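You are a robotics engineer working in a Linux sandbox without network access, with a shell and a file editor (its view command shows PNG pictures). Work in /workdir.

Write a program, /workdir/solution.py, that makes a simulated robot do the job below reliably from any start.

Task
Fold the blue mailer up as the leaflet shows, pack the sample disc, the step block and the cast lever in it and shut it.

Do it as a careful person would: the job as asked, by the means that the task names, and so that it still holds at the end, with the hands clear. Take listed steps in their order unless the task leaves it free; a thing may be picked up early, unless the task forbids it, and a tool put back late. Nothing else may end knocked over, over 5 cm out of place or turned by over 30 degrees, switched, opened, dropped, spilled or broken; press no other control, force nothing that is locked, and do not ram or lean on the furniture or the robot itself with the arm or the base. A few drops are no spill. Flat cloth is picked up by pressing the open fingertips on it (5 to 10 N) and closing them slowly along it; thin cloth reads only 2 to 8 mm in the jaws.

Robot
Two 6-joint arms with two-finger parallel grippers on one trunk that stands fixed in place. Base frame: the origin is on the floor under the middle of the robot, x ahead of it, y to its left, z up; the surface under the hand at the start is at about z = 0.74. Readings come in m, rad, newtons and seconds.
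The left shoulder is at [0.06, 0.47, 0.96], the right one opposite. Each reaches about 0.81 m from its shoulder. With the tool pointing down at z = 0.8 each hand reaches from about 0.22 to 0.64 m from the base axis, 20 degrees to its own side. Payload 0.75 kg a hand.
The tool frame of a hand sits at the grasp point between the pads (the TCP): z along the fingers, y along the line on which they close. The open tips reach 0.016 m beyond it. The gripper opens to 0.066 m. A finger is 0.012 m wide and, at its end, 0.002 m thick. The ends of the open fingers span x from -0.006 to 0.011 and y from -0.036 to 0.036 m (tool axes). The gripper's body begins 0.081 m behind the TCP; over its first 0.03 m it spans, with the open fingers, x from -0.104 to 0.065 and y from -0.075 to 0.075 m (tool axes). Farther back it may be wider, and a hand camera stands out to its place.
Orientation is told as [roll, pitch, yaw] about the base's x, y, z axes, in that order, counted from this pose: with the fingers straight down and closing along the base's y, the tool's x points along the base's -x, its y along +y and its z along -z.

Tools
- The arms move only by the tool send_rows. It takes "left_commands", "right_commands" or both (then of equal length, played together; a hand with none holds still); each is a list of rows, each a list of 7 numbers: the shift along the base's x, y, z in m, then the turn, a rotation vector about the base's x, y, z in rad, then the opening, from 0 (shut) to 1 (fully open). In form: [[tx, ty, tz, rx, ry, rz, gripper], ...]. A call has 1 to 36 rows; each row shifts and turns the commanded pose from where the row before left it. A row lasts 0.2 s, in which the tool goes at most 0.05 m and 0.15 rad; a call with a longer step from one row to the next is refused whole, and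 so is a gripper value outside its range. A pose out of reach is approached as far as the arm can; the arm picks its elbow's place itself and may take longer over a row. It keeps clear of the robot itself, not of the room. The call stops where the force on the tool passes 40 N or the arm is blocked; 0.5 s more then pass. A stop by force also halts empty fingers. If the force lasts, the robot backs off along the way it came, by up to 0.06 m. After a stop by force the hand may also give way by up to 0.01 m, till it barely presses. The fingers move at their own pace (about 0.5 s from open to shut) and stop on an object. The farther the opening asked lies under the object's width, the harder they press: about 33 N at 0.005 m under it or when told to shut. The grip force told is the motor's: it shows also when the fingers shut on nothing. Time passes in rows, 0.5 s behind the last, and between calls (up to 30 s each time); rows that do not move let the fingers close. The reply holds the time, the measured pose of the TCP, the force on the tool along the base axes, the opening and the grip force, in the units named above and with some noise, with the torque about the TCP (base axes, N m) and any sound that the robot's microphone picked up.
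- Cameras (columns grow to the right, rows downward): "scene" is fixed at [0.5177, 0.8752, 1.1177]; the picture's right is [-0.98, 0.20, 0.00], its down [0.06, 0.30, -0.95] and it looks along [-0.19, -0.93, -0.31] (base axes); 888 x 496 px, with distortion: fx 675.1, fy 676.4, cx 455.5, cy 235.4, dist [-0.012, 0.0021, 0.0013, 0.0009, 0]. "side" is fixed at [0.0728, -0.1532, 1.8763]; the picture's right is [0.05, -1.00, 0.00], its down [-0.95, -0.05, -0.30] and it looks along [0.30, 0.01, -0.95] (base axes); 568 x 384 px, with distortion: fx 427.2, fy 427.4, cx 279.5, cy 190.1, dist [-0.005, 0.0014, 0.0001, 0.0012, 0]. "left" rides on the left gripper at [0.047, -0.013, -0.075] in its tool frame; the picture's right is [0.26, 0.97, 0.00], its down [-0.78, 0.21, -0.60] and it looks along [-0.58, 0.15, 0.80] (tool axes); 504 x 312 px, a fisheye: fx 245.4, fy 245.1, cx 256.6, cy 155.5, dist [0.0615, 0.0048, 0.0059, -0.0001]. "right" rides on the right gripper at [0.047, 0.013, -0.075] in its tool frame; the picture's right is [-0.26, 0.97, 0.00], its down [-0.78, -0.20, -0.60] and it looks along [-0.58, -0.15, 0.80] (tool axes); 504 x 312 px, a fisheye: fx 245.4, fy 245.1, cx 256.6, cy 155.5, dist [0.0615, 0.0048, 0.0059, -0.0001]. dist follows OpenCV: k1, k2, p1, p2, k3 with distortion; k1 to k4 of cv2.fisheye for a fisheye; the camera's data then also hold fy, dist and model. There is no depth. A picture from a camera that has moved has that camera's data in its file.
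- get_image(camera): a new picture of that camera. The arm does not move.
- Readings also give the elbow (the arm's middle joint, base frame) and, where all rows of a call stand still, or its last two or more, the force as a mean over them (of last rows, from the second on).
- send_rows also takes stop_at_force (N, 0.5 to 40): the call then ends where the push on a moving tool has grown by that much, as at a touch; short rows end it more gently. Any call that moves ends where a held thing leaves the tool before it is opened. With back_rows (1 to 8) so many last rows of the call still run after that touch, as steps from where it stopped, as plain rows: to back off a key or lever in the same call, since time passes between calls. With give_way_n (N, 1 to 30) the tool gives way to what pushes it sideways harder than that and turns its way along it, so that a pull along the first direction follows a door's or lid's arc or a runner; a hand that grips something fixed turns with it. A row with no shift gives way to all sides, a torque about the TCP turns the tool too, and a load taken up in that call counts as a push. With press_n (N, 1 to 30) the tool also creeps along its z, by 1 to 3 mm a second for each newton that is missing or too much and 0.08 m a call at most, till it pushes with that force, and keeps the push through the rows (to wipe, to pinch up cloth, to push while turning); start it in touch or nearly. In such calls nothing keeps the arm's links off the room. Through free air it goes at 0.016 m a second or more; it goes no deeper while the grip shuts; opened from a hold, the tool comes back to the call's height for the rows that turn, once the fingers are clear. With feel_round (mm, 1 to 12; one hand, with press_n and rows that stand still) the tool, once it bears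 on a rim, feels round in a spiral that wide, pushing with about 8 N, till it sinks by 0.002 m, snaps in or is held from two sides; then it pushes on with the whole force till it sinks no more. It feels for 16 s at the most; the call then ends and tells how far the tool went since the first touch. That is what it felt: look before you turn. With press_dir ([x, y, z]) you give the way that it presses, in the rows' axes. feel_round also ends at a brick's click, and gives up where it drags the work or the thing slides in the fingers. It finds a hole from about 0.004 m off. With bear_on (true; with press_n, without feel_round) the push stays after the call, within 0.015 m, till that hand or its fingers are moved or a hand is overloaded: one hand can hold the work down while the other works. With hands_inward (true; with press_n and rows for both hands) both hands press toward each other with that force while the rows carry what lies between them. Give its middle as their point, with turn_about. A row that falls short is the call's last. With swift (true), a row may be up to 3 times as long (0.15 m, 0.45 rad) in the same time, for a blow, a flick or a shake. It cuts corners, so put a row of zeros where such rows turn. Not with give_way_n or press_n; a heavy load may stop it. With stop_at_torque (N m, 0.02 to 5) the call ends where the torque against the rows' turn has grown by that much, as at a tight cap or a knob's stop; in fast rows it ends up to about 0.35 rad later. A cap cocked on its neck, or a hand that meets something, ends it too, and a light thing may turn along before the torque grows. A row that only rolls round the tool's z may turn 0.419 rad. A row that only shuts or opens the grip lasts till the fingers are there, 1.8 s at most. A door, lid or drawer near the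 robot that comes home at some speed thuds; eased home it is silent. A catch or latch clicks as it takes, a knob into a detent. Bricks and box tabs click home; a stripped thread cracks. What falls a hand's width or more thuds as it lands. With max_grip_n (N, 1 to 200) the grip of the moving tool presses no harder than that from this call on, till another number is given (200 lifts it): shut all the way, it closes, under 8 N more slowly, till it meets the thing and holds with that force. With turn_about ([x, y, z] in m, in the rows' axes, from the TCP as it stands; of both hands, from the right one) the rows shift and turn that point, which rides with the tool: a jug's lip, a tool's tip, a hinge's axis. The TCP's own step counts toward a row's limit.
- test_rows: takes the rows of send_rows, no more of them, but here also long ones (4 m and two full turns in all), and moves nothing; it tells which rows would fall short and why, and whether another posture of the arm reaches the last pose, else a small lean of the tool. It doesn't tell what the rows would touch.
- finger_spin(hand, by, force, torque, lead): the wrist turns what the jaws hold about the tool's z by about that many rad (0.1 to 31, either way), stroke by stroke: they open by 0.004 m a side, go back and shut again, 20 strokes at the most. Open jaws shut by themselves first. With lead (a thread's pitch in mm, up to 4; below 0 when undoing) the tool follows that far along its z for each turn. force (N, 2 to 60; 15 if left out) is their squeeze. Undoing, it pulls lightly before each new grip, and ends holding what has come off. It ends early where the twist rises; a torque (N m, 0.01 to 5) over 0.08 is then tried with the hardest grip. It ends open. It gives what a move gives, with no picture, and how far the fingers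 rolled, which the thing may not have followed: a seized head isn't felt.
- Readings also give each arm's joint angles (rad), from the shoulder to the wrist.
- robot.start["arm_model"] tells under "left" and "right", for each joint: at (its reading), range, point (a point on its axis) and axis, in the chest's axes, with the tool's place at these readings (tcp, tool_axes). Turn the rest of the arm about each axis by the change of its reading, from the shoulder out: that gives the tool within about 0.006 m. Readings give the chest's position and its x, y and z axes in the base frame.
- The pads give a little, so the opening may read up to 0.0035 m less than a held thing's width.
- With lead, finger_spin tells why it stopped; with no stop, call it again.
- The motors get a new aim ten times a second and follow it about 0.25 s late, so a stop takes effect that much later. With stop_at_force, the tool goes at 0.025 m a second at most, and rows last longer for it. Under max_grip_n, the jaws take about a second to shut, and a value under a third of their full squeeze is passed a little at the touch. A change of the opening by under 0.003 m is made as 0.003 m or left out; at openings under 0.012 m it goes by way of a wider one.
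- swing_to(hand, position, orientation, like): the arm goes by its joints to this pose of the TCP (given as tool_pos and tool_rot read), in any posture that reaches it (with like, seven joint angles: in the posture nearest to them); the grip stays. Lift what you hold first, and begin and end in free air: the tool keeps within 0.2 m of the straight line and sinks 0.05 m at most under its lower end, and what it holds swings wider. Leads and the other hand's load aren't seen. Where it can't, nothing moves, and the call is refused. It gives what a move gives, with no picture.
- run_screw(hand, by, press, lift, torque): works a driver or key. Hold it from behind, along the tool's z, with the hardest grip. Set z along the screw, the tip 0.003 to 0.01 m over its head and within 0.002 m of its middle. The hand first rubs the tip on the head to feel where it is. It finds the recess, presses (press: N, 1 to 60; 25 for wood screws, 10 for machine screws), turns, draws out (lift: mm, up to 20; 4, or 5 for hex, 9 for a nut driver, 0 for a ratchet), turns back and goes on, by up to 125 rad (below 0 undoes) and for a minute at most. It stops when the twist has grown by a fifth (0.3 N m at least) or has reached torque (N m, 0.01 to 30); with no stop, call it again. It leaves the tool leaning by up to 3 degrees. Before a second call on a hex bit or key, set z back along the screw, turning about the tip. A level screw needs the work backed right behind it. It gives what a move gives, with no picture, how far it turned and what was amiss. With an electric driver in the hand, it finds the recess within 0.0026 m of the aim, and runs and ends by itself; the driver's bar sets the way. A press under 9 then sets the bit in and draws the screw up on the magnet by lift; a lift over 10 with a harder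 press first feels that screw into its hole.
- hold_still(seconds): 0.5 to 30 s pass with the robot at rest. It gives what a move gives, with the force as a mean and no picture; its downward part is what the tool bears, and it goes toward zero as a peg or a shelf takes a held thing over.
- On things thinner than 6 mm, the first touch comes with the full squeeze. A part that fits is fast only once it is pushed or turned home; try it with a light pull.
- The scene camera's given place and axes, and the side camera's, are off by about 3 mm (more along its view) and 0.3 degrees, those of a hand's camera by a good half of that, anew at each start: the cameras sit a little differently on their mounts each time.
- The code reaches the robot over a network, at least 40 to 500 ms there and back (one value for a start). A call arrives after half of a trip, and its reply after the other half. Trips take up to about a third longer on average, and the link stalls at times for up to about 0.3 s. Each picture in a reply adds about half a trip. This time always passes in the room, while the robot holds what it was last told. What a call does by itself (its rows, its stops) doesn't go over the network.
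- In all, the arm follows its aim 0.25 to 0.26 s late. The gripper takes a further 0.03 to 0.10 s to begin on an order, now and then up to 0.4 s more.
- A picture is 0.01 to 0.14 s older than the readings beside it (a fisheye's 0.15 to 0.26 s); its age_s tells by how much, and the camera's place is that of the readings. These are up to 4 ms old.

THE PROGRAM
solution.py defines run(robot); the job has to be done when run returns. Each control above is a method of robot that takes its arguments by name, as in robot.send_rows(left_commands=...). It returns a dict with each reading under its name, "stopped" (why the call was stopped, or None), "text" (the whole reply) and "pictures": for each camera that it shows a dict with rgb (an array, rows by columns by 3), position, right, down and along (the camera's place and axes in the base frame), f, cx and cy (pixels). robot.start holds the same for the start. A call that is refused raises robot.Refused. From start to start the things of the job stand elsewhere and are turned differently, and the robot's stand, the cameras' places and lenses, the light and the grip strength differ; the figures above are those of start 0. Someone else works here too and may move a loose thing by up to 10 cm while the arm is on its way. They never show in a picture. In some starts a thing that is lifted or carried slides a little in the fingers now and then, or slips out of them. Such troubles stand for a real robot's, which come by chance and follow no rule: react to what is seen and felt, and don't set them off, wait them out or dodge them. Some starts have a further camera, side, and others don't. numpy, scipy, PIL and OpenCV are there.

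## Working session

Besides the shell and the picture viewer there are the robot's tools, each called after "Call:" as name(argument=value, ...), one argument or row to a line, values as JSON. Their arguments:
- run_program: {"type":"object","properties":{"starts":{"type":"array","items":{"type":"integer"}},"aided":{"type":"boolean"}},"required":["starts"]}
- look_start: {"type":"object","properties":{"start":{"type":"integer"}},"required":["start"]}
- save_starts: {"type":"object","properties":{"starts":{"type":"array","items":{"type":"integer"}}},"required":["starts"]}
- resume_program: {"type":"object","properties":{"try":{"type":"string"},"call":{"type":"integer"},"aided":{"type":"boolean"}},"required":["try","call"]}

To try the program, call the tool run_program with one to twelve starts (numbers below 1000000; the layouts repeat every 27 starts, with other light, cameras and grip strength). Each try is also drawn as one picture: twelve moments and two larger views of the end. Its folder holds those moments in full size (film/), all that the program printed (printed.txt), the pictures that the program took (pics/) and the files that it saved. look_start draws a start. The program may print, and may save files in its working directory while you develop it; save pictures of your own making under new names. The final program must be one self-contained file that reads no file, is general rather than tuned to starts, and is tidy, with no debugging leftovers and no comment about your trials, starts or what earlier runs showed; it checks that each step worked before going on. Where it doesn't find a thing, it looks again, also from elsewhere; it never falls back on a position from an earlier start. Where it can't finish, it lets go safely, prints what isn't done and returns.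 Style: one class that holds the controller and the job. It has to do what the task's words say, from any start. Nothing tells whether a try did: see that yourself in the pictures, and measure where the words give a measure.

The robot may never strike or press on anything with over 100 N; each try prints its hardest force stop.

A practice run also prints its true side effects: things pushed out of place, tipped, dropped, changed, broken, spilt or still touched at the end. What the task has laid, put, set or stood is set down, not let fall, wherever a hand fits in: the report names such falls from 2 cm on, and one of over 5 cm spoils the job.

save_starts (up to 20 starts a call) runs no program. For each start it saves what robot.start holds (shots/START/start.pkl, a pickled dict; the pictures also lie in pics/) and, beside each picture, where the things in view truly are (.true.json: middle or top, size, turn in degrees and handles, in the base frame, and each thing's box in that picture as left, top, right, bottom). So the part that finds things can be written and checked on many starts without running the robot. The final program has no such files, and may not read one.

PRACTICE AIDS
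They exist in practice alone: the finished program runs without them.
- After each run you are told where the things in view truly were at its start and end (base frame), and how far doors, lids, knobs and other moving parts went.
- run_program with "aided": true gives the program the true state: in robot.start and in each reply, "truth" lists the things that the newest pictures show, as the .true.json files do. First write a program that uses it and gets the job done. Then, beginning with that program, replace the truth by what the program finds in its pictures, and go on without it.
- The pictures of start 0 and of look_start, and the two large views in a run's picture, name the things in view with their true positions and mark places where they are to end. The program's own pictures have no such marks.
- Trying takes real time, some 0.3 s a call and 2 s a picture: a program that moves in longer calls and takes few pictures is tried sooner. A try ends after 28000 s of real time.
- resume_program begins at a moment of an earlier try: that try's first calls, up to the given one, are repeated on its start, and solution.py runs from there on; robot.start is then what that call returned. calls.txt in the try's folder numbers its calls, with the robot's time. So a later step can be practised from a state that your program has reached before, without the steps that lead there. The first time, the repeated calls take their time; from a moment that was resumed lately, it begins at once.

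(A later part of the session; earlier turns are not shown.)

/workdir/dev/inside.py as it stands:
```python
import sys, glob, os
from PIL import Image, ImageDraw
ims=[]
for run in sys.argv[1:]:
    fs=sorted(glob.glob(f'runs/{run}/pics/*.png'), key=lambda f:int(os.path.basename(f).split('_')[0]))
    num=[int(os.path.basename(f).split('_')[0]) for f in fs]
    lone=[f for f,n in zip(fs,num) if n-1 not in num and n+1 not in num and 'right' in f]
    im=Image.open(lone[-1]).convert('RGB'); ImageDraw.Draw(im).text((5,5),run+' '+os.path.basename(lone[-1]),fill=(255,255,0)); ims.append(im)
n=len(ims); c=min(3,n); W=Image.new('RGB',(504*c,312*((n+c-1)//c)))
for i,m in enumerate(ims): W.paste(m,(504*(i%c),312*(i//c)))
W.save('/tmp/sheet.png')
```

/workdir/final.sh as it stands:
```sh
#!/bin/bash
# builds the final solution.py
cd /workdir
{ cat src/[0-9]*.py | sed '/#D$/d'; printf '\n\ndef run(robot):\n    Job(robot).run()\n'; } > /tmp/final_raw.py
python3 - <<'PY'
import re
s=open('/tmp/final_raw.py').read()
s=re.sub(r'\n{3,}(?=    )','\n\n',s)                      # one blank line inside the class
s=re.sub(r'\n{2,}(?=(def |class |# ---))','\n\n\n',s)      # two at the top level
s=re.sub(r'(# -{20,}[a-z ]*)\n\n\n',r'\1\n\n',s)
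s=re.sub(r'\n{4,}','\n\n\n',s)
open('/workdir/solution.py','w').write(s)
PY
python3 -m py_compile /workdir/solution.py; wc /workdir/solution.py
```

Call:
resume_program(
  try="112_start1015",
  call=188,
  aided=true,
)

```text
start 1015: the program ran to its end; ended at 325 s after 2 calls; force stops 0; side effects: labbox is still touched; labbox front is still touched; picture: runs/115_start1015/film.png
truly, at the start (base frame, m): blue mailer middle [0.243, -0.062, 0.741], turned -113.0 degrees; sample disc middle [0.628, 0.065, 0.748], turned -33.0 degrees; blue mailer inside top [0.247, -0.064, 0.743], turned -113.0 degrees; step block middle [0.402, 0.178, 0.748], turned -54.0 degrees; cast lever middle [0.428, -0.344, 0.748], turned 134.0 degrees; blue mailer left wall top middle [0.309, 0.095, 0.741], turned to 0.0 degrees (shut 90.0, open 0.0); blue mailer left inner wall middle [0.323, 0.13, 0.741], turned to 0.0 degrees (shut 90.0, open 0.0); blue mailer left outer wall middle [0.294, 0.06, 0.741], turned to 0.0 degrees (shut 90.0, open 0.0); blue mailer left back ear middle [0.378, 0.014, 0.741], turned to 0.0 degrees (shut 90.0, open 0.0); blue mailer right lid wing middle [0.376, -0.24, 0.741], turned to 0.0 degrees (shut 90.0, open 0.0); blue mailer left front ear middle [0.203, 0.087, 0.741], turned to -0.0 degrees (shut 90.0, open 0.0); blue mailer right back ear middle [0.284, -0.212, 0.741], turned to 0.0 degrees (shut 90.0, open 0.0); blue mailer lid middle [0.419, -0.136, 0.741], turned to -0.0 degrees (shut 90.0, open 0.0); blue mailer back wall middle [0.332, -0.099, 0.741], turned to -0.0 degrees (shut 90.0, open 0.0); blue mailer left lid wing middle [0.463, -0.032, 0.741], turned to 0.0 degrees (shut 90.0, open 0.0); blue mailer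 tuck flap middle [0.503, -0.17, 0.741], turned to -0.0 degrees (shut 90.0, open 0.0)
truly, at the end (base frame, m): blue mailer middle [0.376, 0.047, 0.741], turned -8.0 degrees; sample disc middle [0.327, 0.438, 0.748], turned 150.0 degrees; blue mailer inside top [0.376, 0.051, 0.743], turned -8.0 degrees; step block middle [0.427, 0.436, 0.748], turned 1.0 degrees; cast lever middle [0.424, -0.44, 0.748], turned 3.0 degrees; blue mailer front wall middle [0.363, -0.048, 0.742], turned to 0.1 degrees (shut 90.0, open 0.0); blue mailer back wall middle [0.388, 0.142, 0.741], turned to 0.0 degrees (shut 90.0, open 0.0); blue mailer left front ear middle [0.241, -0.03, 0.742], turned to 0.1 degrees (shut 90.0, open 0.0); blue mailer left outer wall middle [0.244, 0.065, 0.742], turned to 0.0 degrees (shut 90.0, open 0.0); blue mailer left back ear middle [0.267, 0.157, 0.742], turned to 0.1 degrees (shut 90.0, open 0.0); blue mailer left wall top middle [0.206, 0.07, 0.742], turned to 0.3 degrees (shut 90.0, open 0.0); blue mailer right outer wall middle [0.507, 0.029, 0.742], turned to 0.2 degrees (shut 90.0, open 0.0); blue mailer right back ear middle [0.51, 0.125, 0.742], turned to 0.2 degrees (shut 90.0, open 0.0); blue mailer lid middle [0.401, 0.236, 0.742], turned to -0.0 degrees (shut 90.0, open 0.0); blue mailer right front ear middle [0.484, -0.063, 0.742], turned to 0.1 degrees (shut 90.0, open 0.0); blue mailer left inner wall middle [0.169, 0.075, 0.742], turned to -0.0 degrees (shut 90.0, open 0.0)
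truly, parts that move: blue mailer left wall top turns from 90 (shut) to 0 (open) degrees: 0 at the start, 0 to 0.3 on the way, 0.3 at the end; blue mailer left inner wall turns from 90 (shut) to 0 (open) degrees: 0 at the start, 0 to 0 on the way, -0 at the end; blue mailer left outer wall turns from 90 (shut) to 0 (open) degrees: 0 at the start, 0 to 0 on the way, 0 at the end; blue mailer left back ear turns from 90 (shut) to 0 (open) degrees: 0 at the start, 0 to 0.1 on the way, 0.1 at the end; blue mailer right lid wing turns from 90 (shut) to 0 (open) degrees: 0 at the start, 0 to 0.2 on the way, 0.2 at the end; blue mailer left front ear turns from 90 (shut) to 0 (open) degrees: -0 at the start, -0 to 0.1 on the way, 0.1 at the end; blue mailer right back ear turns from 90 (shut) to 0 (open) degrees: 0 at the start, 0 to 0.2 on the way, 0.2 at the end; blue mailer lid turns from 90 (shut) to 0 (open) degrees: -0 at the start, -0 to -0 on the way, -0 at the end
t 322.1
left_tool_pos [0.3491, 0.0792, 0.7514]
left_contact_force [-0.8, 2.1, 20.4]
right_tool_pos [0.3176, -0.0572, 0.7748]
right_contact_force [3.5, -7.3, 7.9]
stopped None
[0.3, 1.2, 22.5] [2.8, -6.3, 8.1]
[-1.0, 1.4, 20.4] [2.6, -5.4, 7.2]
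```

```bash
cd /workdir && ./final.sh && cmp solution.py /tmp/final_v2.py && echo restored
```

```text
 1581  9827 80805 /workdir/solution.py
restored
```

Call:
run_program(
  starts=[1016,3015,3016,1019,3018,3019,3020],
)

```text
start 1016: the program ran to its end; ended at 1212 s after 650 calls; force stops 0; side effects: none; picture: runs/116_start1016/film.png
truly, at the start (base frame, m): blue mailer middle [0.371, 0.184, 0.741], turned 172.0 degrees; sample disc middle [0.534, 0.424, 0.748], turned -26.0 degrees; blue mailer inside top [0.37, 0.18, 0.743], turned 172.0 degrees; step block middle [0.362, 0.446, 0.748], turned 69.0 degrees; cast lever middle [0.456, -0.304, 0.748], turned 80.0 degrees; blue mailer right lid wing middle [0.232, 0.011, 0.741], turned to 0.0 degrees (shut 90.0, open 0.0); blue mailer lid middle [0.344, -0.005, 0.741], turned to -0.0 degrees (shut 90.0, open 0.0); blue mailer right back ear middle [0.236, 0.107, 0.741], turned to 0.0 degrees (shut 90.0, open 0.0); blue mailer back wall middle [0.357, 0.088, 0.741], turned to -0.0 degrees (shut 90.0, open 0.0); blue mailer tuck flap middle [0.331, -0.095, 0.741], turned to -0.0 degrees (shut 90.0, open 0.0); blue mailer right outer wall middle [0.239, 0.202, 0.741], turned to -0.0 degrees (shut 90.0, open 0.0); blue mailer left lid wing middle [0.455, -0.021, 0.741], turned to 0.0 degrees (shut 90.0, open 0.0); blue mailer right wall top middle [0.201, 0.208, 0.741], turned to -0.0 degrees (shut 90.0, open 0.0); blue mailer left back ear middle [0.479, 0.073, 0.741], turned to 0.0 degrees (shut 90.0, open 0.0); blue mailer right inner wall middle [0.165, 0.213, 0.741], turned to -0.0 degrees (shut 90.0, open 0.0); blue mailer right front ear middle [0.263, 0.295, 0.741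], turned to -0.0 degrees (shut 90.0, open 0.0)
truly, at the end (base frame, m): blue mailer middle [0.331, -0.056, 0.741], turned -78.0 degrees; sample disc middle [0.32, -0.057, 0.751], turned 17.0 degrees; step block middle [0.332, -0.009, 0.751], turned -168.0 degrees; cast lever middle [0.346, -0.107, 0.751], turned 12.0 degrees; blue mailer right wall top middle [0.351, -0.149, 0.811], turned to 80.2 degrees (shut 90.0, open 0.0); blue mailer right front ear middle [0.318, -0.157, 0.775], turned to 89.6 degrees (shut 90.0, open 0.0); blue mailer right outer wall middle [0.352, -0.153, 0.776], turned to 89.7 degrees (shut 90.0, open 0.0); blue mailer right inner wall middle [0.35, -0.146, 0.778], turned to 99.1 degrees (shut 90.0, open 0.0); blue mailer right lid wing middle [0.35, -0.138, 0.783], turned to 96.5 degrees (shut 90.0, open 0.0); blue mailer right back ear middle [0.384, -0.142, 0.774], turned to 89.6 degrees (shut 90.0, open 0.0); blue mailer lid middle [0.331, -0.056, 0.808], turned to 91.1 degrees (shut 90.0, open 0.0); blue mailer front wall middle [0.27, -0.069, 0.776], turned to 89.3 degrees (shut 90.0, open 0.0); blue mailer tuck flap middle [0.273, -0.069, 0.775], turned to 88.5 degrees (shut 90.0, open 0.0); blue mailer left wall top middle [0.311, 0.037, 0.811], turned to 81.1 degrees (shut 90.0, open 0.0); blue mailer left back ear middle [0.343, 0.044, 0.774], turned to 89.6 degrees (shut 90.0, open 0.0); blue mailer left outer wall middle [0.31, 0.04, 0.776], turned to 89.7 degrees (shut 90.0, open 0.0)
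truly, parts that move: blue mailer right lid wing turns from 90 (shut) to 0 (open) degrees: 0 at the start, 0 to 168.1 on the way, 96.5 at the end; blue mailer lid turns from 90 (shut) to 0 (open) degrees: -0 at the start, -46.1 to 91.2 on the way, 91.1 at the end; blue mailer right back ear turns from 90 (shut) to 0 (open) degrees: 0 at the start, -76.6 to 154.6 on the way, 89.6 at the end; blue mailer back wall turns from 90 (shut) to 0 (open) degrees: -0 at the start, -0 to 161.7 on the way, 91.1 at the end; blue mailer tuck flap turns from 90 (shut) to 0 (open) degrees: -0 at the start, -1 to 114.8 on the way, 88.5 at the end; blue mailer right outer wall turns from 90 (shut) to 0 (open) degrees: -0 at the start, -0 to 90.3 on the way, 89.7 at the end; blue mailer left lid wing turns from 90 (shut) to 0 (open) degrees: 0 at the start, 0 to 169.6 on the way, 97.9 at the end; blue mailer right wall top turns from 90 (shut) to 0 (open) degrees: -0 at the start, -0 to 98.1 on the way, 80.2 at the end

start 3015: the program ran to its end; ended at 1468 s after 670 calls; force stops 0; side effects: none; picture: runs/116_start3015/film.png
truly, at the start (base frame, m): blue mailer middle [0.246, -0.04, 0.741], turned -83.0 degrees; sample disc middle [0.382, 0.257, 0.748], turned 67.0 degrees; blue mailer inside top [0.25, -0.039, 0.743], turned -83.0 degrees; step block middle [0.394, 0.407, 0.748], turned -105.0 degrees; cast lever middle [0.532, -0.318, 0.748], turned 172.0 degrees; blue mailer right back ear middle [0.355, -0.15, 0.741], turned to 0.0 degrees (shut 90.0, open 0.0); blue mailer back wall middle [0.342, -0.028, 0.741], turned to -0.0 degrees (shut 90.0, open 0.0); blue mailer right outer wall middle [0.263, -0.172, 0.741], turned to 0.0 degrees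 (shut 90.0, open 0.0); blue mailer left back ear middle [0.325, 0.093, 0.741], turned to 0.0 degrees (shut 90.0, open 0.0); blue mailer left inner wall middle [0.221, 0.167, 0.741], turned to 0.0 degrees (shut 90.0, open 0.0); blue mailer right lid wing middle [0.45, -0.129, 0.741], turned to 0.0 degrees (shut 90.0, open 0.0); blue mailer left wall top middle [0.225, 0.13, 0.741], turned to 0.0 degrees (shut 90.0, open 0.0); blue mailer right wall top middle [0.267, -0.209, 0.741], turned to 0.0 degrees (shut 90.0, open 0.0); blue mailer left outer wall middle [0.23, 0.092, 0.741], turned to 0.0 degrees (shut 90.0, open 0.0); blue mailer lid middle [0.435, -0.017, 0.741], turned to -0.0 degrees (shut 90.0, open 0.0); blue mailer right inner wall middle [0.272, -0.246, 0.741], turned to 0.0 degrees (shut 90.0, open 0.0)
truly, at the end (base frame, m): blue mailer middle [0.328, -0.052, 0.741], turned -76.0 degrees; sample disc middle [0.317, -0.052, 0.751], turned -150.0 degrees; blue mailer inside top [0.332, -0.051, 0.743], turned -76.0 degrees; step block middle [0.328, -0.005, 0.751], turned -166.0 degrees; cast lever middle [0.346, -0.102, 0.751], turned -165.0 degrees; blue mailer right wall top middle [0.352, -0.144, 0.811], turned to 81.0 degrees (shut 90.0, open 0.0); blue mailer right front ear middle [0.319, -0.152, 0.775], turned to 89.6 degrees (shut 90.0, open 0.0); blue mailer right outer wall middle [0.353, -0.147, 0.776], turned to 89.7 degrees (shut 90.0, open 0.0); blue mailer right inner wall middle [0.351, -0.14, 0.778], turned to 98.4 degrees (shut 90.0, open 0.0); blue mailer right lid wing middle [0.35, -0.133, 0.783], turned to 97.2 degrees (shut 90.0, open 0.0); blue mailer right back ear middle [0.384, -0.136, 0.774], turned to 89.6 degrees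 (shut 90.0, open 0.0); blue mailer lid middle [0.329, -0.052, 0.808], turned to 91.1 degrees (shut 90.0, open 0.0); blue mailer front wall middle [0.268, -0.067, 0.776], turned to 89.3 degrees (shut 90.0, open 0.0); blue mailer tuck flap middle [0.271, -0.066, 0.775], turned to 88.5 degrees (shut 90.0, open 0.0); blue mailer left wall top middle [0.305, 0.04, 0.811], turned to 82.0 degrees (shut 90.0, open 0.0); blue mailer left back ear middle [0.337, 0.049, 0.774], turned to 89.6 degrees (shut 90.0, open 0.0)
truly, parts that move: blue mailer right back ear turns from 90 (shut) to 0 (open) degrees: 0 at the start, -76.3 to 159.5 on the way, 89.6 at the end; blue mailer back wall turns from 90 (shut) to 0 (open) degrees: -0 at the start, -0 to 161.6 on the way, 91.1 at the end; blue mailer right outer wall turns from 90 (shut) to 0 (open) degrees: 0 at the start, 0 to 90.3 on the way, 89.7 at the end; blue mailer left back ear turns from 90 (shut) to 0 (open) degrees: 0 at the start, -76.3 to 157.6 on the way, 89.6 at the end; blue mailer left inner wall turns from 90 (shut) to 0 (open) degrees: 0 at the start, -0.1 to 109.6 on the way, 97.3 at the end; blue mailer right lid wing turns from 90 (shut) to 0 (open) degrees: 0 at the start, 0 to 170.8 on the way, 97.2 at the end; blue mailer left wall top turns from 90 (shut) to 0 (open) degrees: 0 at the start, 0 to 98.3 on the way, 82 at the end; blue mailer right wall top turns from 90 (shut) to 0 (open) degrees: 0 at the start, 0 to 98.3 on the way, 81 at the end
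packing the parts: stopped in row 19 (right hand): the held thing left the tool; the commanded pose is now the measured one

start 3016: the program ran to its end; ended at 1209 s after 656 calls; force stops 0; side effects: none; picture: runs/116_start3016/film.png
truly, at the start (base frame, m): blue mailer middle [0.254, 0.028, 0.741], turned -96.0 degrees; sample disc middle [0.317, 0.292, 0.748], turned 121.0 degrees; blue mailer inside top [0.258, 0.028, 0.743], turned -96.0 degrees; step block middle [0.403, 0.413, 0.748], turned 78.0 degrees; cast lever middle [0.445, -0.4, 0.748], turned -36.0 degrees; blue mailer left back ear middle [0.361, 0.14, 0.741], turned to 0.0 degrees (shut 90.0, open 0.0); blue mailer left wall top middle [0.272, 0.198, 0.741], turned to 0.0 degrees (shut 90.0, open 0.0); blue mailer left inner wall middle [0.276, 0.235, 0.741], turned to 0.0 degrees (shut 90.0, open 0.0); blue mailer left outer wall middle [0.268, 0.16, 0.741], turned to 0.0 degrees (shut 90.0, open 0.0); blue mailer left lid wing middle [0.456, 0.12, 0.741], turned to 0.0 degrees (shut 90.0, open 0.0); blue mailer back wall middle [0.35, 0.018, 0.741], turned to -0.0 degrees (shut 90.0, open 0.0); blue mailer left front ear middle [0.173, 0.16, 0.741], turned to -0.0 degrees (shut 90.0, open 0.0); blue mailer lid middle [0.444, 0.008, 0.741], turned to -0.0 degrees (shut 90.0, open 0.0); blue mailer right outer wall middle [0.241, -0.104, 0.741], turned to 0.0 degrees (shut 90.0, open 0.0); blue mailer right back ear middle [0.336, -0.104, 0.741], turned to 0.0 degrees (shut 90.0, open 0.0); blue mailer right wall top middle [0.237, -0.142, 0.741], turned to 0.0 degrees (shut 90.0, open 0.0)
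truly, at the end (base frame, m): blue mailer middle [0.324, -0.061, 0.741], turned -75.0 degrees; sample disc middle [0.307, -0.059, 0.751], turned -42.0 degrees; blue mailer inside top [0.328, -0.06, 0.743], turned -75.0 degrees; step block middle [0.322, -0.014, 0.751], turned 14.0 degrees; cast lever middle [0.342, -0.111, 0.751], turned 13.0 degrees; blue mailer right wall top middle [0.349, -0.153, 0.811], turned to 80.6 degrees (shut 90.0, open 0.0); blue mailer right outer wall middle [0.35, -0.156, 0.776], turned to 89.7 degrees (shut 90.0, open 0.0); blue mailer right inner wall middle [0.348, -0.149, 0.778], turned to 98.7 degrees (shut 90.0, open 0.0); blue mailer right lid wing middle [0.347, -0.141, 0.783], turned to 97.2 degrees (shut 90.0, open 0.0); blue mailer right back ear middle [0.381, -0.144, 0.774], turned to 89.6 degrees (shut 90.0, open 0.0); blue mailer lid middle [0.324, -0.061, 0.808], turned to 91.4 degrees (shut 90.0, open 0.0); blue mailer front wall middle [0.264, -0.077, 0.776], turned to 89.4 degrees (shut 90.0, open 0.0); blue mailer tuck flap middle [0.267, -0.076, 0.775], turned to 88.2 degrees (shut 90.0, open 0.0); blue mailer left wall top middle [0.299, 0.031, 0.811], turned to 81.4 degrees (shut 90.0, open 0.0); blue mailer left back ear middle [0.331, 0.04, 0.774], turned to 89.6 degrees (shut 90.0, open 0.0); blue mailer back wall middle [0.383, -0.045, 0.776], turned to 90.8 degrees (shut 90.0, open 0.0)
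truly, parts that move: blue mailer left back ear turns from 90 (shut) to 0 (open) degrees: 0 at the start, -75.4 to 148.6 on the way, 89.6 at the end; blue mailer left wall top turns from 90 (shut) to 0 (open) degrees: 0 at the start, -0.1 to 98.6 on the way, 81.4 at the end; blue mailer left inner wall turns from 90 (shut) to 0 (open) degrees: 0 at the start, -0.1 to 110.8 on the way, 97.9 at the end; blue mailer left outer wall turns from 90 (shut) to 0 (open) degrees: 0 at the start, 0 to 90.3 on the way, 89.7 at the end; blue mailer left lid wing turns from 90 (shut) to 0 (open) degrees: 0 at the start, 0 to 169.1 on the way, 97.5 at the end; blue mailer back wall turns from 90 (shut) to 0 (open) degrees: -0 at the start, -0.1 to 161.4 on the way, 90.8 at the end; blue mailer left front ear turns from 90 (shut) to 0 (open) degrees: -0 at the start, -70.9 to 161.5 on the way, 89.6 at the end; blue mailer lid turns from 90 (shut) to 0 (open) degrees: -0 at the start, -45.5 to 91.5 on the way, 91.4 at the end

start 1019: the program ran to its end; ended at 1231 s after 723 calls; force stops 1, the hardest at 40 N; side effects: none; picture: runs/116_start1019/film.png
truly, at the start (base frame, m): blue mailer middle [0.325, 0.051, 0.741], turned -93.0 degrees; sample disc middle [0.596, 0.25, 0.748], turned -76.0 degrees; blue mailer inside top [0.329, 0.051, 0.743], turned -93.0 degrees; step block middle [0.46, 0.274, 0.748], turned 102.0 degrees; cast lever middle [0.391, -0.224, 0.748], turned -147.0 degrees; blue mailer left back ear middle [0.425, 0.168, 0.741], turned to 0.0 degrees (shut 90.0, open 0.0); blue mailer left wall top middle [0.333, 0.221, 0.741], turned to 0.0 degrees (shut 90.0, open 0.0); blue mailer right outer wall middle [0.318, -0.082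, 0.741], turned to 0.0 degrees (shut 90.0, open 0.0); blue mailer left inner wall middle [0.335, 0.259, 0.741], turned to 0.0 degrees (shut 90.0, open 0.0); blue mailer left outer wall middle [0.331, 0.184, 0.741], turned to 0.0 degrees (shut 90.0, open 0.0); blue mailer right back ear middle [0.413, -0.076, 0.741], turned to 0.0 degrees (shut 90.0, open 0.0); blue mailer right wall top middle [0.316, -0.12, 0.741], turned to 0.0 degrees (shut 90.0, open 0.0); blue mailer back wall middle [0.421, 0.046, 0.741], turned to -0.0 degrees (shut 90.0, open 0.0); blue mailer right inner wall middle [0.314, -0.157, 0.741], turned to 0.0 degrees (shut 90.0, open 0.0); blue mailer right front ear middle [0.224, -0.067, 0.741], turned to -0.0 degrees (shut 90.0, open 0.0); blue mailer left lid wing middle [0.521, 0.154, 0.741], turned to 0.0 degrees (shut 90.0, open 0.0)
truly, at the end (base frame, m): blue mailer middle [0.332, -0.058, 0.741], turned -74.0 degrees; sample disc middle [0.32, -0.061, 0.751], turned 173.0 degrees; blue mailer inside top [0.336, -0.057, 0.743], turned -74.0 degrees; step block middle [0.328, -0.014, 0.751], turned -164.0 degrees; cast lever middle [0.356, -0.104, 0.751], turned 14.0 degrees; blue mailer right wall top middle [0.358, -0.149, 0.811], turned to 82.1 degrees (shut 90.0, open 0.0); blue mailer right front ear middle [0.325, -0.158, 0.775], turned to 89.6 degrees (shut 90.0, open 0.0); blue mailer right outer wall middle [0.359, -0.152, 0.776], turned to 89.7 degrees (shut 90.0, open 0.0); blue mailer right inner wall middle [0.357, -0.145, 0.777], turned to 97.2 degrees (shut 90.0, open 0.0); blue mailer right lid wing middle [0.356, -0.138, 0.782], turned to 95.7 degrees (shut 90.0, open 0.0); blue mailer right back ear middle [0.39,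 -0.14, 0.774], turned to 89.6 degrees (shut 90.0, open 0.0); blue mailer lid middle [0.332, -0.058, 0.808], turned to 91.2 degrees (shut 90.0, open 0.0); blue mailer front wall middle [0.272, -0.075, 0.776], turned to 89.4 degrees (shut 90.0, open 0.0); blue mailer tuck flap middle [0.275, -0.074, 0.775], turned to 88.4 degrees (shut 90.0, open 0.0); blue mailer left wall top middle [0.305, 0.034, 0.811], turned to 80.9 degrees (shut 90.0, open 0.0); blue mailer left back ear middle [0.337, 0.043, 0.774], turned to 89.6 degrees (shut 90.0, open 0.0)
truly, parts that move: blue mailer left back ear turns from 90 (shut) to 0 (open) degrees: 0 at the start, -76.3 to 149.8 on the way, 89.6 at the end; blue mailer left wall top turns from 90 (shut) to 0 (open) degrees: 0 at the start, 0 to 98.6 on the way, 80.9 at the end; blue mailer right outer wall turns from 90 (shut) to 0 (open) degrees: 0 at the start, 0 to 90.3 on the way, 89.7 at the end; blue mailer left inner wall turns from 90 (shut) to 0 (open) degrees: 0 at the start, 0 to 109.7 on the way, 98.4 at the end; blue mailer left outer wall turns from 90 (shut) to 0 (open) degrees: 0 at the start, 0 to 90.3 on the way, 89.7 at the end; blue mailer right back ear turns from 90 (shut) to 0 (open) degrees: 0 at the start, -76.3 to 149.9 on the way, 89.6 at the end; blue mailer right wall top turns from 90 (shut) to 0 (open) degrees: 0 at the start, 0 to 98.4 on the way, 82.1 at the end; blue mailer back wall turns from 90 (shut) to 0 (open) degrees: -0 at the start, -0.1 to 161.7 on the way, 91 at the end
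raising the front wall: stopped in row 5 (left hand): the force on the tool passed its limit at 40 N (the readings are from after the stop); the commanded pose is now the measured one

start 3018: the program ran to its end; ended at 1147 s after 661 calls; force stops 0; side effects: none; picture: runs/116_start3018/film.png
truly, at the start (base frame, m): blue mailer middle [0.251, 0.001, 0.741], turned -85.0 degrees; sample disc middle [0.585, 0.093, 0.748], turned 167.0 degrees; blue mailer inside top [0.255, 0.001, 0.743], turned -85.0 degrees; step block middle [0.534, 0.245, 0.748], turned -126.0 degrees; cast lever middle [0.438, -0.425, 0.748], turned -168.0 degrees; blue mailer left back ear middle [0.334, 0.131, 0.741], turned to 0.0 degrees (shut 90.0, open 0.0); blue mailer left outer wall middle [0.239, 0.133, 0.741], turned to 0.0 degrees (shut 90.0, open 0.0); blue mailer left wall top middle [0.236, 0.171, 0.741], turned to 0.0 degrees (shut 90.0, open 0.0); blue mailer left lid wing middle [0.431, 0.13, 0.741], turned to 0.0 degrees (shut 90.0, open 0.0); blue mailer left inner wall middle [0.233, 0.208, 0.741], turned to 0.0 degrees (shut 90.0, open 0.0); blue mailer back wall middle [0.347, 0.009, 0.741], turned to -0.0 degrees (shut 90.0, open 0.0); blue mailer lid middle [0.441, 0.017, 0.741], turned to -0.0 degrees (shut 90.0, open 0.0); blue mailer left front ear middle [0.146, 0.114, 0.741], turned to -0.0 degrees (shut 90.0, open 0.0); blue mailer right outer wall middle [0.263, -0.132, 0.741], turned to 0.0 degrees (shut 90.0, open 0.0); blue mailer right wall top middle [0.266, -0.17, 0.741], turned to 0.0 degrees (shut 90.0, open 0.0); blue mailer front wall middle [0.156, -0.008, 0.741], turned to 0.0 degrees (shut 90.0, open 0.0)
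truly, at the end (base frame, m): blue mailer middle [0.324, -0.054, 0.741], turned -75.0 degrees; sample disc middle [0.31, -0.057, 0.751], turned -132.0 degrees; cast lever middle [0.345, -0.1, 0.751], turned 16.0 degrees; blue mailer right wall top middle [0.348, -0.146, 0.811], turned to 80.5 degrees (shut 90.0, open 0.0); blue mailer right front ear middle [0.314, -0.155, 0.775], turned to 89.6 degrees (shut 90.0, open 0.0); blue mailer right outer wall middle [0.348, -0.15, 0.776], turned to 89.7 degrees (shut 90.0, open 0.0); blue mailer right inner wall middle [0.347, -0.143, 0.778], turned to 98.8 degrees (shut 90.0, open 0.0); blue mailer right lid wing middle [0.346, -0.135, 0.783], turned to 97.0 degrees (shut 90.0, open 0.0); blue mailer lid middle [0.324, -0.054, 0.808], turned to 91.2 degrees (shut 90.0, open 0.0); blue mailer front wall middle [0.264, -0.07, 0.776], turned to 89.4 degrees (shut 90.0, open 0.0); blue mailer left wall top middle [0.299, 0.038, 0.811], turned to 82.5 degrees (shut 90.0, open 0.0); blue mailer tuck flap middle [0.267, -0.069, 0.775], turned to 88.4 degrees (shut 90.0, open 0.0); blue mailer left back ear middle [0.332, 0.046, 0.774], turned to 89.6 degrees (shut 90.0, open 0.0); blue mailer left outer wall middle [0.299, 0.041, 0.776], turned to 89.6 degrees (shut 90.0, open 0.0); blue mailer left inner wall middle [0.3, 0.034, 0.777], turned to 96.9 degrees (shut 90.0, open 0.0); blue mailer left lid wing middle [0.303, 0.027, 0.783], turned to 96.7 degrees (shut 90.0, open 0.0)
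truly, parts that move: blue mailer left back ear turns from 90 (shut) to 0 (open) degrees: 0 at the start, -77.4 to 150.5 on the way, 89.6 at the end; blue mailer left outer wall turns from 90 (shut) to 0 (open) degrees: 0 at the start, 0 to 90.3 on the way, 89.6 at the end; blue mailer left wall top turns from 90 (shut) to 0 (open) degrees: 0 at the start, 0 to 98.3 on the way, 82.5 at the end; blue mailer left lid wing turns from 90 (shut) to 0 (open) degrees: 0 at the start, 0 to 168.1 on the way, 96.7 at the end; blue mailer left inner wall turns from 90 (shut) to 0 (open) degrees: 0 at the start, 0 to 110.2 on the way, 96.9 at the end; blue mailer back wall turns from 90 (shut) to 0 (open) degrees: -0 at the start, -0.1 to 162 on the way, 91 at the end; blue mailer lid turns from 90 (shut) to 0 (open) degrees: -0 at the start, -48.1 to 91.5 on the way, 91.2 at the end; blue mailer left front ear turns from 90 (shut) to 0 (open) degrees: -0 at the start, -75 to 158.2 on the way, 89.6 at the end

start 3019: the program ran to its end; ended at 1246 s after 659 calls; force stops 0; side effects: none; picture: runs/116_start3019/film.png
truly, at the start (base frame, m): blue mailer middle [0.249, 0.016, 0.741], turned -105.0 degrees; sample disc middle [0.426, 0.287, 0.748], turned 23.0 degrees; blue mailer inside top [0.253, 0.015, 0.743], turned -105.0 degrees; step block middle [0.477, 0.386, 0.748], turned -9.0 degrees; cast lever middle [0.452, -0.203, 0.748], turned 61.0 degrees; blue mailer left inner wall middle [0.303, 0.217, 0.741], turned to 0.0 degrees (shut 90.0, open 0.0); blue mailer right back ear middle [0.308, -0.127, 0.741], turned to 0.0 degrees (shut 90.0, open 0.0); blue mailer back wall middle [0.342, -0.009, 0.741], turned to -0.0 degrees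 (shut 90.0, open 0.0); blue mailer left wall top middle [0.293, 0.181, 0.741], turned to 0.0 degrees (shut 90.0, open 0.0); blue mailer right outer wall middle [0.214, -0.113, 0.741], turned to 0.0 degrees (shut 90.0, open 0.0); blue mailer left outer wall middle [0.283, 0.144, 0.741], turned to 0.0 degrees (shut 90.0, open 0.0); blue mailer left back ear middle [0.372, 0.11, 0.741], turned to 0.0 degrees (shut 90.0, open 0.0); blue mailer right wall top middle [0.204, -0.149, 0.741], turned to 0.0 degrees (shut 90.0, open 0.0); blue mailer right lid wing middle [0.404, -0.143, 0.741], turned to 0.0 degrees (shut 90.0, open 0.0); blue mailer lid middle [0.433, -0.034, 0.741], turned to -0.0 degrees (shut 90.0, open 0.0); blue mailer right inner wall middle [0.195, -0.185, 0.741], turned to 0.0 degrees (shut 90.0, open 0.0)
truly, at the end (base frame, m): blue mailer middle [0.326, -0.053, 0.741], turned -77.0 degrees; sample disc middle [0.315, -0.056, 0.751], turned 157.0 degrees; blue mailer inside top [0.33, -0.052, 0.743], turned -77.0 degrees; step block middle [0.323, -0.005, 0.751], turned -167.0 degrees; blue mailer right wall top middle [0.348, -0.145, 0.811], turned to 83.0 degrees (shut 90.0, open 0.0); blue mailer right outer wall middle [0.349, -0.148, 0.776], turned to 89.6 degrees (shut 90.0, open 0.0); blue mailer right inner wall middle [0.348, -0.142, 0.777], turned to 96.4 degrees (shut 90.0, open 0.0); blue mailer right lid wing middle [0.347, -0.134, 0.783], turned to 96.9 degrees (shut 90.0, open 0.0); blue mailer right back ear middle [0.381, -0.137, 0.774], turned to 89.6 degrees (shut 90.0, open 0.0); blue mailer lid middle [0.327, -0.053, 0.808], turned to 91.1 degrees (shut 90.0, open 0.0); blue mailer front wall middle [0.266, -0.067, 0.776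], turned to 89.3 degrees (shut 90.0, open 0.0); blue mailer tuck flap middle [0.269, -0.066, 0.775], turned to 88.5 degrees (shut 90.0, open 0.0); leaflet middle [0.645, -0.321, 0.873], turned -92.0 degrees; blue mailer left wall top middle [0.304, 0.04, 0.811], turned to 80.4 degrees (shut 90.0, open 0.0); blue mailer left back ear middle [0.337, 0.048, 0.774], turned to 89.6 degrees (shut 90.0, open 0.0); blue mailer left outer wall middle [0.304, 0.043, 0.776], turned to 89.7 degrees (shut 90.0, open 0.0)
truly, parts that move: blue mailer left inner wall turns from 90 (shut) to 0 (open) degrees: 0 at the start, -0.1 to 109.8 on the way, 98.9 at the end; blue mailer right back ear turns from 90 (shut) to 0 (open) degrees: 0 at the start, -78.3 to 155.5 on the way, 89.6 at the end; blue mailer back wall turns from 90 (shut) to 0 (open) degrees: -0 at the start, -0 to 162.3 on the way, 91.1 at the end; blue mailer left wall top turns from 90 (shut) to 0 (open) degrees: 0 at the start, 0 to 98 on the way, 80.4 at the end; blue mailer right outer wall turns from 90 (shut) to 0 (open) degrees: 0 at the start, 0 to 90.3 on the way, 89.6 at the end; blue mailer left outer wall turns from 90 (shut) to 0 (open) degrees: 0 at the start, 0 to 90.3 on the way, 89.7 at the end; blue mailer left back ear turns from 90 (shut) to 0 (open) degrees: 0 at the start, -78.3 to 154.9 on the way, 89.6 at the end; blue mailer right wall top turns from 90 (shut) to 0 (open) degrees: 0 at the start, 0 to 98.5 on the way, 83 at the end

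start 3020: the program ran to its end; ended at 1366 s after 682 calls; force stops 1, the hardest at 42 N; side effects: none; picture: runs/116_start3020/film.png
truly, at the start (base frame, m): blue mailer middle [0.281, -0.009, 0.741], turned -98.0 degrees; sample disc middle [0.429, 0.194, 0.748], turned 146.0 degrees; blue mailer inside top [0.285, -0.01, 0.743], turned -98.0 degrees; step block middle [0.371, 0.312, 0.748], turned 57.0 degrees; cast lever middle [0.432, -0.368, 0.748], turned -34.0 degrees; blue mailer right back ear middle [0.357, -0.144, 0.741], turned to 0.0 degrees (shut 90.0, open 0.0); blue mailer back wall middle [0.376, -0.023, 0.741], turned to -0.0 degrees (shut 90.0, open 0.0); blue mailer right outer wall middle [0.262, -0.141, 0.741], turned to 0.0 degrees (shut 90.0, open 0.0); blue mailer left inner wall middle [0.311, 0.197, 0.741], turned to 0.0 degrees (shut 90.0, open 0.0); blue mailer right wall top middle [0.256, -0.178, 0.741], turned to 0.0 degrees (shut 90.0, open 0.0); blue mailer right lid wing middle [0.453, -0.149, 0.741], turned to 0.0 degrees (shut 90.0, open 0.0); blue mailer left wall top middle [0.306, 0.16, 0.741], turned to 0.0 degrees (shut 90.0, open 0.0); blue mailer lid middle [0.469, -0.037, 0.741], turned to -0.0 degrees (shut 90.0, open 0.0); blue mailer right inner wall middle [0.251, -0.215, 0.741], turned to 0.0 degrees (shut 90.0, open 0.0); blue mailer left outer wall middle [0.3, 0.122, 0.741], turned to 0.0 degrees (shut 90.0, open 0.0); blue mailer left back ear middle [0.392, 0.098, 0.741], turned to 0.0 degrees (shut 90.0, open 0.0)
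truly, at the end (base frame, m): blue mailer middle [0.324, -0.058, 0.741], turned -74.0 degrees; sample disc middle [0.312, -0.06, 0.751], turned -89.0 degrees; blue mailer inside top [0.327, -0.057, 0.743], turned -74.0 degrees; step block middle [0.318, -0.012, 0.751], turned -166.0 degrees; cast lever middle [0.348, -0.104, 0.751], turned 16.0 degrees; blue mailer right wall top middle [0.349, -0.149, 0.811], turned to 81.0 degrees (shut 90.0, open 0.0); blue mailer right front ear middle [0.316, -0.158, 0.775], turned to 89.6 degrees (shut 90.0, open 0.0); blue mailer right outer wall middle [0.35, -0.153, 0.776], turned to 89.7 degrees (shut 90.0, open 0.0); blue mailer right inner wall middle [0.348, -0.146, 0.778], turned to 98.3 degrees (shut 90.0, open 0.0); blue mailer right lid wing middle [0.347, -0.138, 0.783], turned to 96.4 degrees (shut 90.0, open 0.0); blue mailer right back ear middle [0.381, -0.14, 0.774], turned to 89.6 degrees (shut 90.0, open 0.0); blue mailer lid middle [0.324, -0.058, 0.808], turned to 91.2 degrees (shut 90.0, open 0.0); blue mailer front wall middle [0.264, -0.074, 0.776], turned to 89.4 degrees (shut 90.0, open 0.0); blue mailer tuck flap middle [0.267, -0.073, 0.775], turned to 88.4 degrees (shut 90.0, open 0.0); blue mailer left wall top middle [0.298, 0.034, 0.811], turned to 80.2 degrees (shut 90.0, open 0.0); blue mailer back wall middle [0.382, -0.041, 0.776], turned to 91.0 degrees (shut 90.0, open 0.0)
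truly, parts that move: blue mailer right back ear turns from 90 (shut) to 0 (open) degrees: 0 at the start, -76.7 to 155.5 on the way, 89.6 at the end; blue mailer back wall turns from 90 (shut) to 0 (open) degrees: -0 at the start, -0 to 161.8 on the way, 91 at the end; blue mailer right outer wall turns from 90 (shut) to 0 (open) degrees: 0 at the start, 0 to 90.3 on the way, 89.7 at the end; blue mailer left inner wall turns from 90 (shut) to 0 (open) degrees: 0 at the start, -0.1 to 110.1 on the way, 99.2 at the end; blue mailer right wall top turns from 90 (shut) to 0 (open) degrees: 0 at the start, -0.1 to 98.6 on the way, 81 at the end; blue mailer right lid wing turns from 90 (shut) to 0 (open) degrees: 0 at the start, 0 to 166.8 on the way, 96.4 at the end; blue mailer left wall top turns from 90 (shut) to 0 (open) degrees: 0 at the start, 0 to 98.6 on the way, 80.2 at the end; blue mailer lid turns from 90 (shut) to 0 (open) degrees: -0 at the start, -48.7 to 91.5 on the way, 91.2 at the end
clearing the table: stopped in row 1 (left hand): the held thing left the tool; the commanded pose is now the measured one
clearing the table: stopped in row 1 (left hand): the force on the tool passed its limit at 42 N (the readings are from after the stop); the commanded pose is now the measured one
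```

```bash
cd /workdir && python3 dev/inside.py 116_start3018 116_start3019 116_start3015; sed -n 1,125p runs/116_start3020/calls.txt | awk '{printf "%s:%s:%s ", $1,$2,substr($4,1,4)}' ; echo; ls runs/116_start3020/pics | grep png | head -40 | tr '\n' ' '; sed -n '1,/def place_blank/p' src/40_steps.py
```

```text
1:4.9:send 2:5.9:send 3:6.9:send 4:7.2:get_ 5:7.7:get_ 6:8.3:get_ 7:12.3:send 8:12.7:get_ 9:15.2:send 10:15.5:get_ 11:19.6:send 12:19.9:get_ 13:22.1:send 14:22.5:get_ 15:27.6:send 16:27.9:get_ 17:30.7:send 18:31.0:get_ 19:36.3:send 20:37.3:send 21:40.7:send 22:41.0:get_ 23:43.6:send 24:44.0:get_ 25:48.0:send 26:48.3:get_ 27:50.5:send 28:50.9:get_ 29:55.9:send 30:56.3:get_ 31:59.1:send 32:59.5:get_ 33:64.8:send 34:65.8:send 35:71.9:send 36:72.2:get_ 37:72.7:get_ 38:75.3:send 39:75.6:get_ 40:76.1:get_ 41:76.7:get_ 42:82.5:send 43:82.8:get_ 44:85.2:send 45:86.2:send 46:87.5:send 47:89.8:send 48:91.0:send 49:97.1:send 50:98.2:send 51:99.2:send 52:100.2:send 53:101.2:send 54:102.9:send 55:104.3:send 56:109.1:send 57:110.1:send 58:111.2:send 59:117.6:send 60:117.9:get_ 61:119.7:send 62:120.8:send 63:121.8:send 64:122.9:send 65:124.1:send 66:126.5:send 67:127.8:send 68:128.6:send 69:130.3:send 70:131.7:send 71:133.3:send 72:139.7:send 73:140.7:send 74:141.8:send 75:146.3:send 76:146.6:get_ 77:147.1:get_ 78:149.8:send 79:150.1:get_ 80:150.6:get_ 81:151.1:get_ 82:157.8:send 83:158.1:get_ 84:160.0:send 85:161.0:send 86:162.1:send 87:163.1:send 88:164.3:send 89:166.6:send 90:167.8:send 91:170.8:send 92:171.9:send 93:173.1:send 94:174.1:send 95:175.1:send 96:176.1:send 97:177.2:send 98:178.9:send 99:180.3:send 100:185.1:send 101:186.1:send 102:187.1:send 103:195.1:send 104:195.4:get_ 105:196.9:send 106:198.0:send 107:199.0:send 108:200.1:send 109:201.3:send 110:203.6:send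 111:204.8:send 112:209.8:send 113:211.2:send 114:212.3:send 115:213.3:send 116:214.5:send 117:216.1:send 118:217.3:send 119:218.8:send 120:223.5:send 121:224.6:send 122:225.6:send 123:230.2:send 124:230.5:get_ 125:231.0:get_ 
000_left.png 000_right.png 000_scene.png 000_side.png 005_left.png 006_right.png 007_scene.png 009_left.png 012_left.png 014_left.png 017_left.png 020_left.png 022_left.png 027_right.png 030_right.png 032_right.png 035_right.png 038_right.png 040_right.png 046_left.png 047_right.png 049_left.png 050_right.png 051_scene.png 054_right.png 076_left.png 095_left.png 096_right.png 099_left.png 100_right.png 101_scene.png 103_left.png 128_left.png 150_left.png 151_right.png 153_left.png 154_right.png 155_scene.png 156_left.png 157_right.png 
    # --------------------------------------------------------------------------- setting up

    @staticmethod
    def home(hand):
        """Out of the way, with the hand's camera on the middle of the table."""
        return hand_pose(330, 340 * SIDE[hand], 950, 0, -18 * SIDE[hand], -100 * SIDE[hand], JAWS)

    def go_home(self, *hands):
        self.move({hand: [self.home(hand)] for hand in hands})
        for hand in hands:
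            self.restart(hand, JAWS)
            self.go(hand, self.home(hand))

    def let_go(self):
        """Set down what is carried, open the jaws a little, back the hands out and take them home."""
        hand, self.laden = self.laden, None
        if hand and self.width(hand) > 15:
            self.land(hand, limit=120, step=5)
        for hand in HANDS:
            self.restart(hand, min(JAWS, self.width(hand) + 12))
        self.move({hand: [self.goal[hand]] for hand in HANDS}, rest=2, max_grip_n=200)
        self.move({hand: [self.by(hand, attitude(self.goal[hand])[:, 2] * -40)] for hand in HANDS}, speed=100)
        self.release(*HANDS)

    def survey(self):
        """Find the blank, and calibrate the arms and cameras on it."""
        for errors in (*self.offsets.values(), *self.mounts.values()):
            errors[:] = 0
        for hand in HANDS:
            self.restart(hand, JAWS)
        self.go_home(*HANDS)
        pictures = [self.picture(name) for name in CAMERAS]
        self.box = search_blank(pictures)
        self.calibrate(pictures[-1:], (12, 8, 5, 3))
        middle = self.room("left", 60, 0, 0)
        x, y = np.clip(middle[0], 330, 390), np.clip(middle[1], -60, 60)
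        for hand, s in SIDE.items():
            for dx, dy, z, tilt, spin in ((20, 110, 110, 0, -150), (0, 190, 70, 35, -140), (0, 90, 110, 0, -90),
                                          (0, 170, 70, 30, -90), (-30, 80, 100, 0, 0), (0, 190, 70, 50, 0)):
                self.go(hand, hand_pose(x + dx, y + s * dy, TABLE + z, 0, -s * tilt, s * spin, JAWS), rest=1)
                pictures.append(self.picture(hand))
            self.go_home(hand)
        self.calibrate(pictures, (30, 24, 16, 12, 8, 5))
        fit = self.calibrate(pictures, (8, 5, 3, 3))
        print('survey', fit.good, round(fit.share, 2), boxtext(self.box), self.offsets); self.angles()  #D
        if fit.share < 0.75:
            raise Trouble("the pictures of the blank do not agree")

    def drag(self, x, y, yaw):
        """Slide the flat blank to a new place under the fingertips of both hands."""
        start = np.array([self.box[key] for key in PLACE])
        step = np.array([x, y, yaw]) - start

        def place(hand, share):
            bearing = 70 * SIDE[hand] + (share - 0.5) * step[2]
            return start[:2] + share * step[:2] + 120 * np.array([cos(bearing), sin(bearing)])

        def at(hand, share, height, press=0.0):
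            friction = 0.55 * press * unit(place(hand, share + 0.01) - place(hand, share)) * (share > 0)
            s = SIDE[hand]
            return hand_pose(*place(hand, share), TABLE + height, -6, -18 * s, -15 * s, 0, (*friction, -press))

        self.move({hand: [at(hand, 0, 70), at(hand, 0, 12)] for hand in HANDS})
        self.settle(*HANDS)
        self.move({hand: [at(hand, 0, 1), at(hand, 0, 1, 8)] for hand in HANDS}, speed=60)
        self.move({hand: [at(hand, share, 1, 8) for share in (0, 0, 0, *np.linspace(0, 1.04, 9))] for hand in HANDS},
                  speed=60, press_n=8, press_dir=[0, 0, -1])
        self.show('left'); self.show('right')  #D
        self.release(*HANDS)
        self.look_at_blank()

    def place_blank(self):
```

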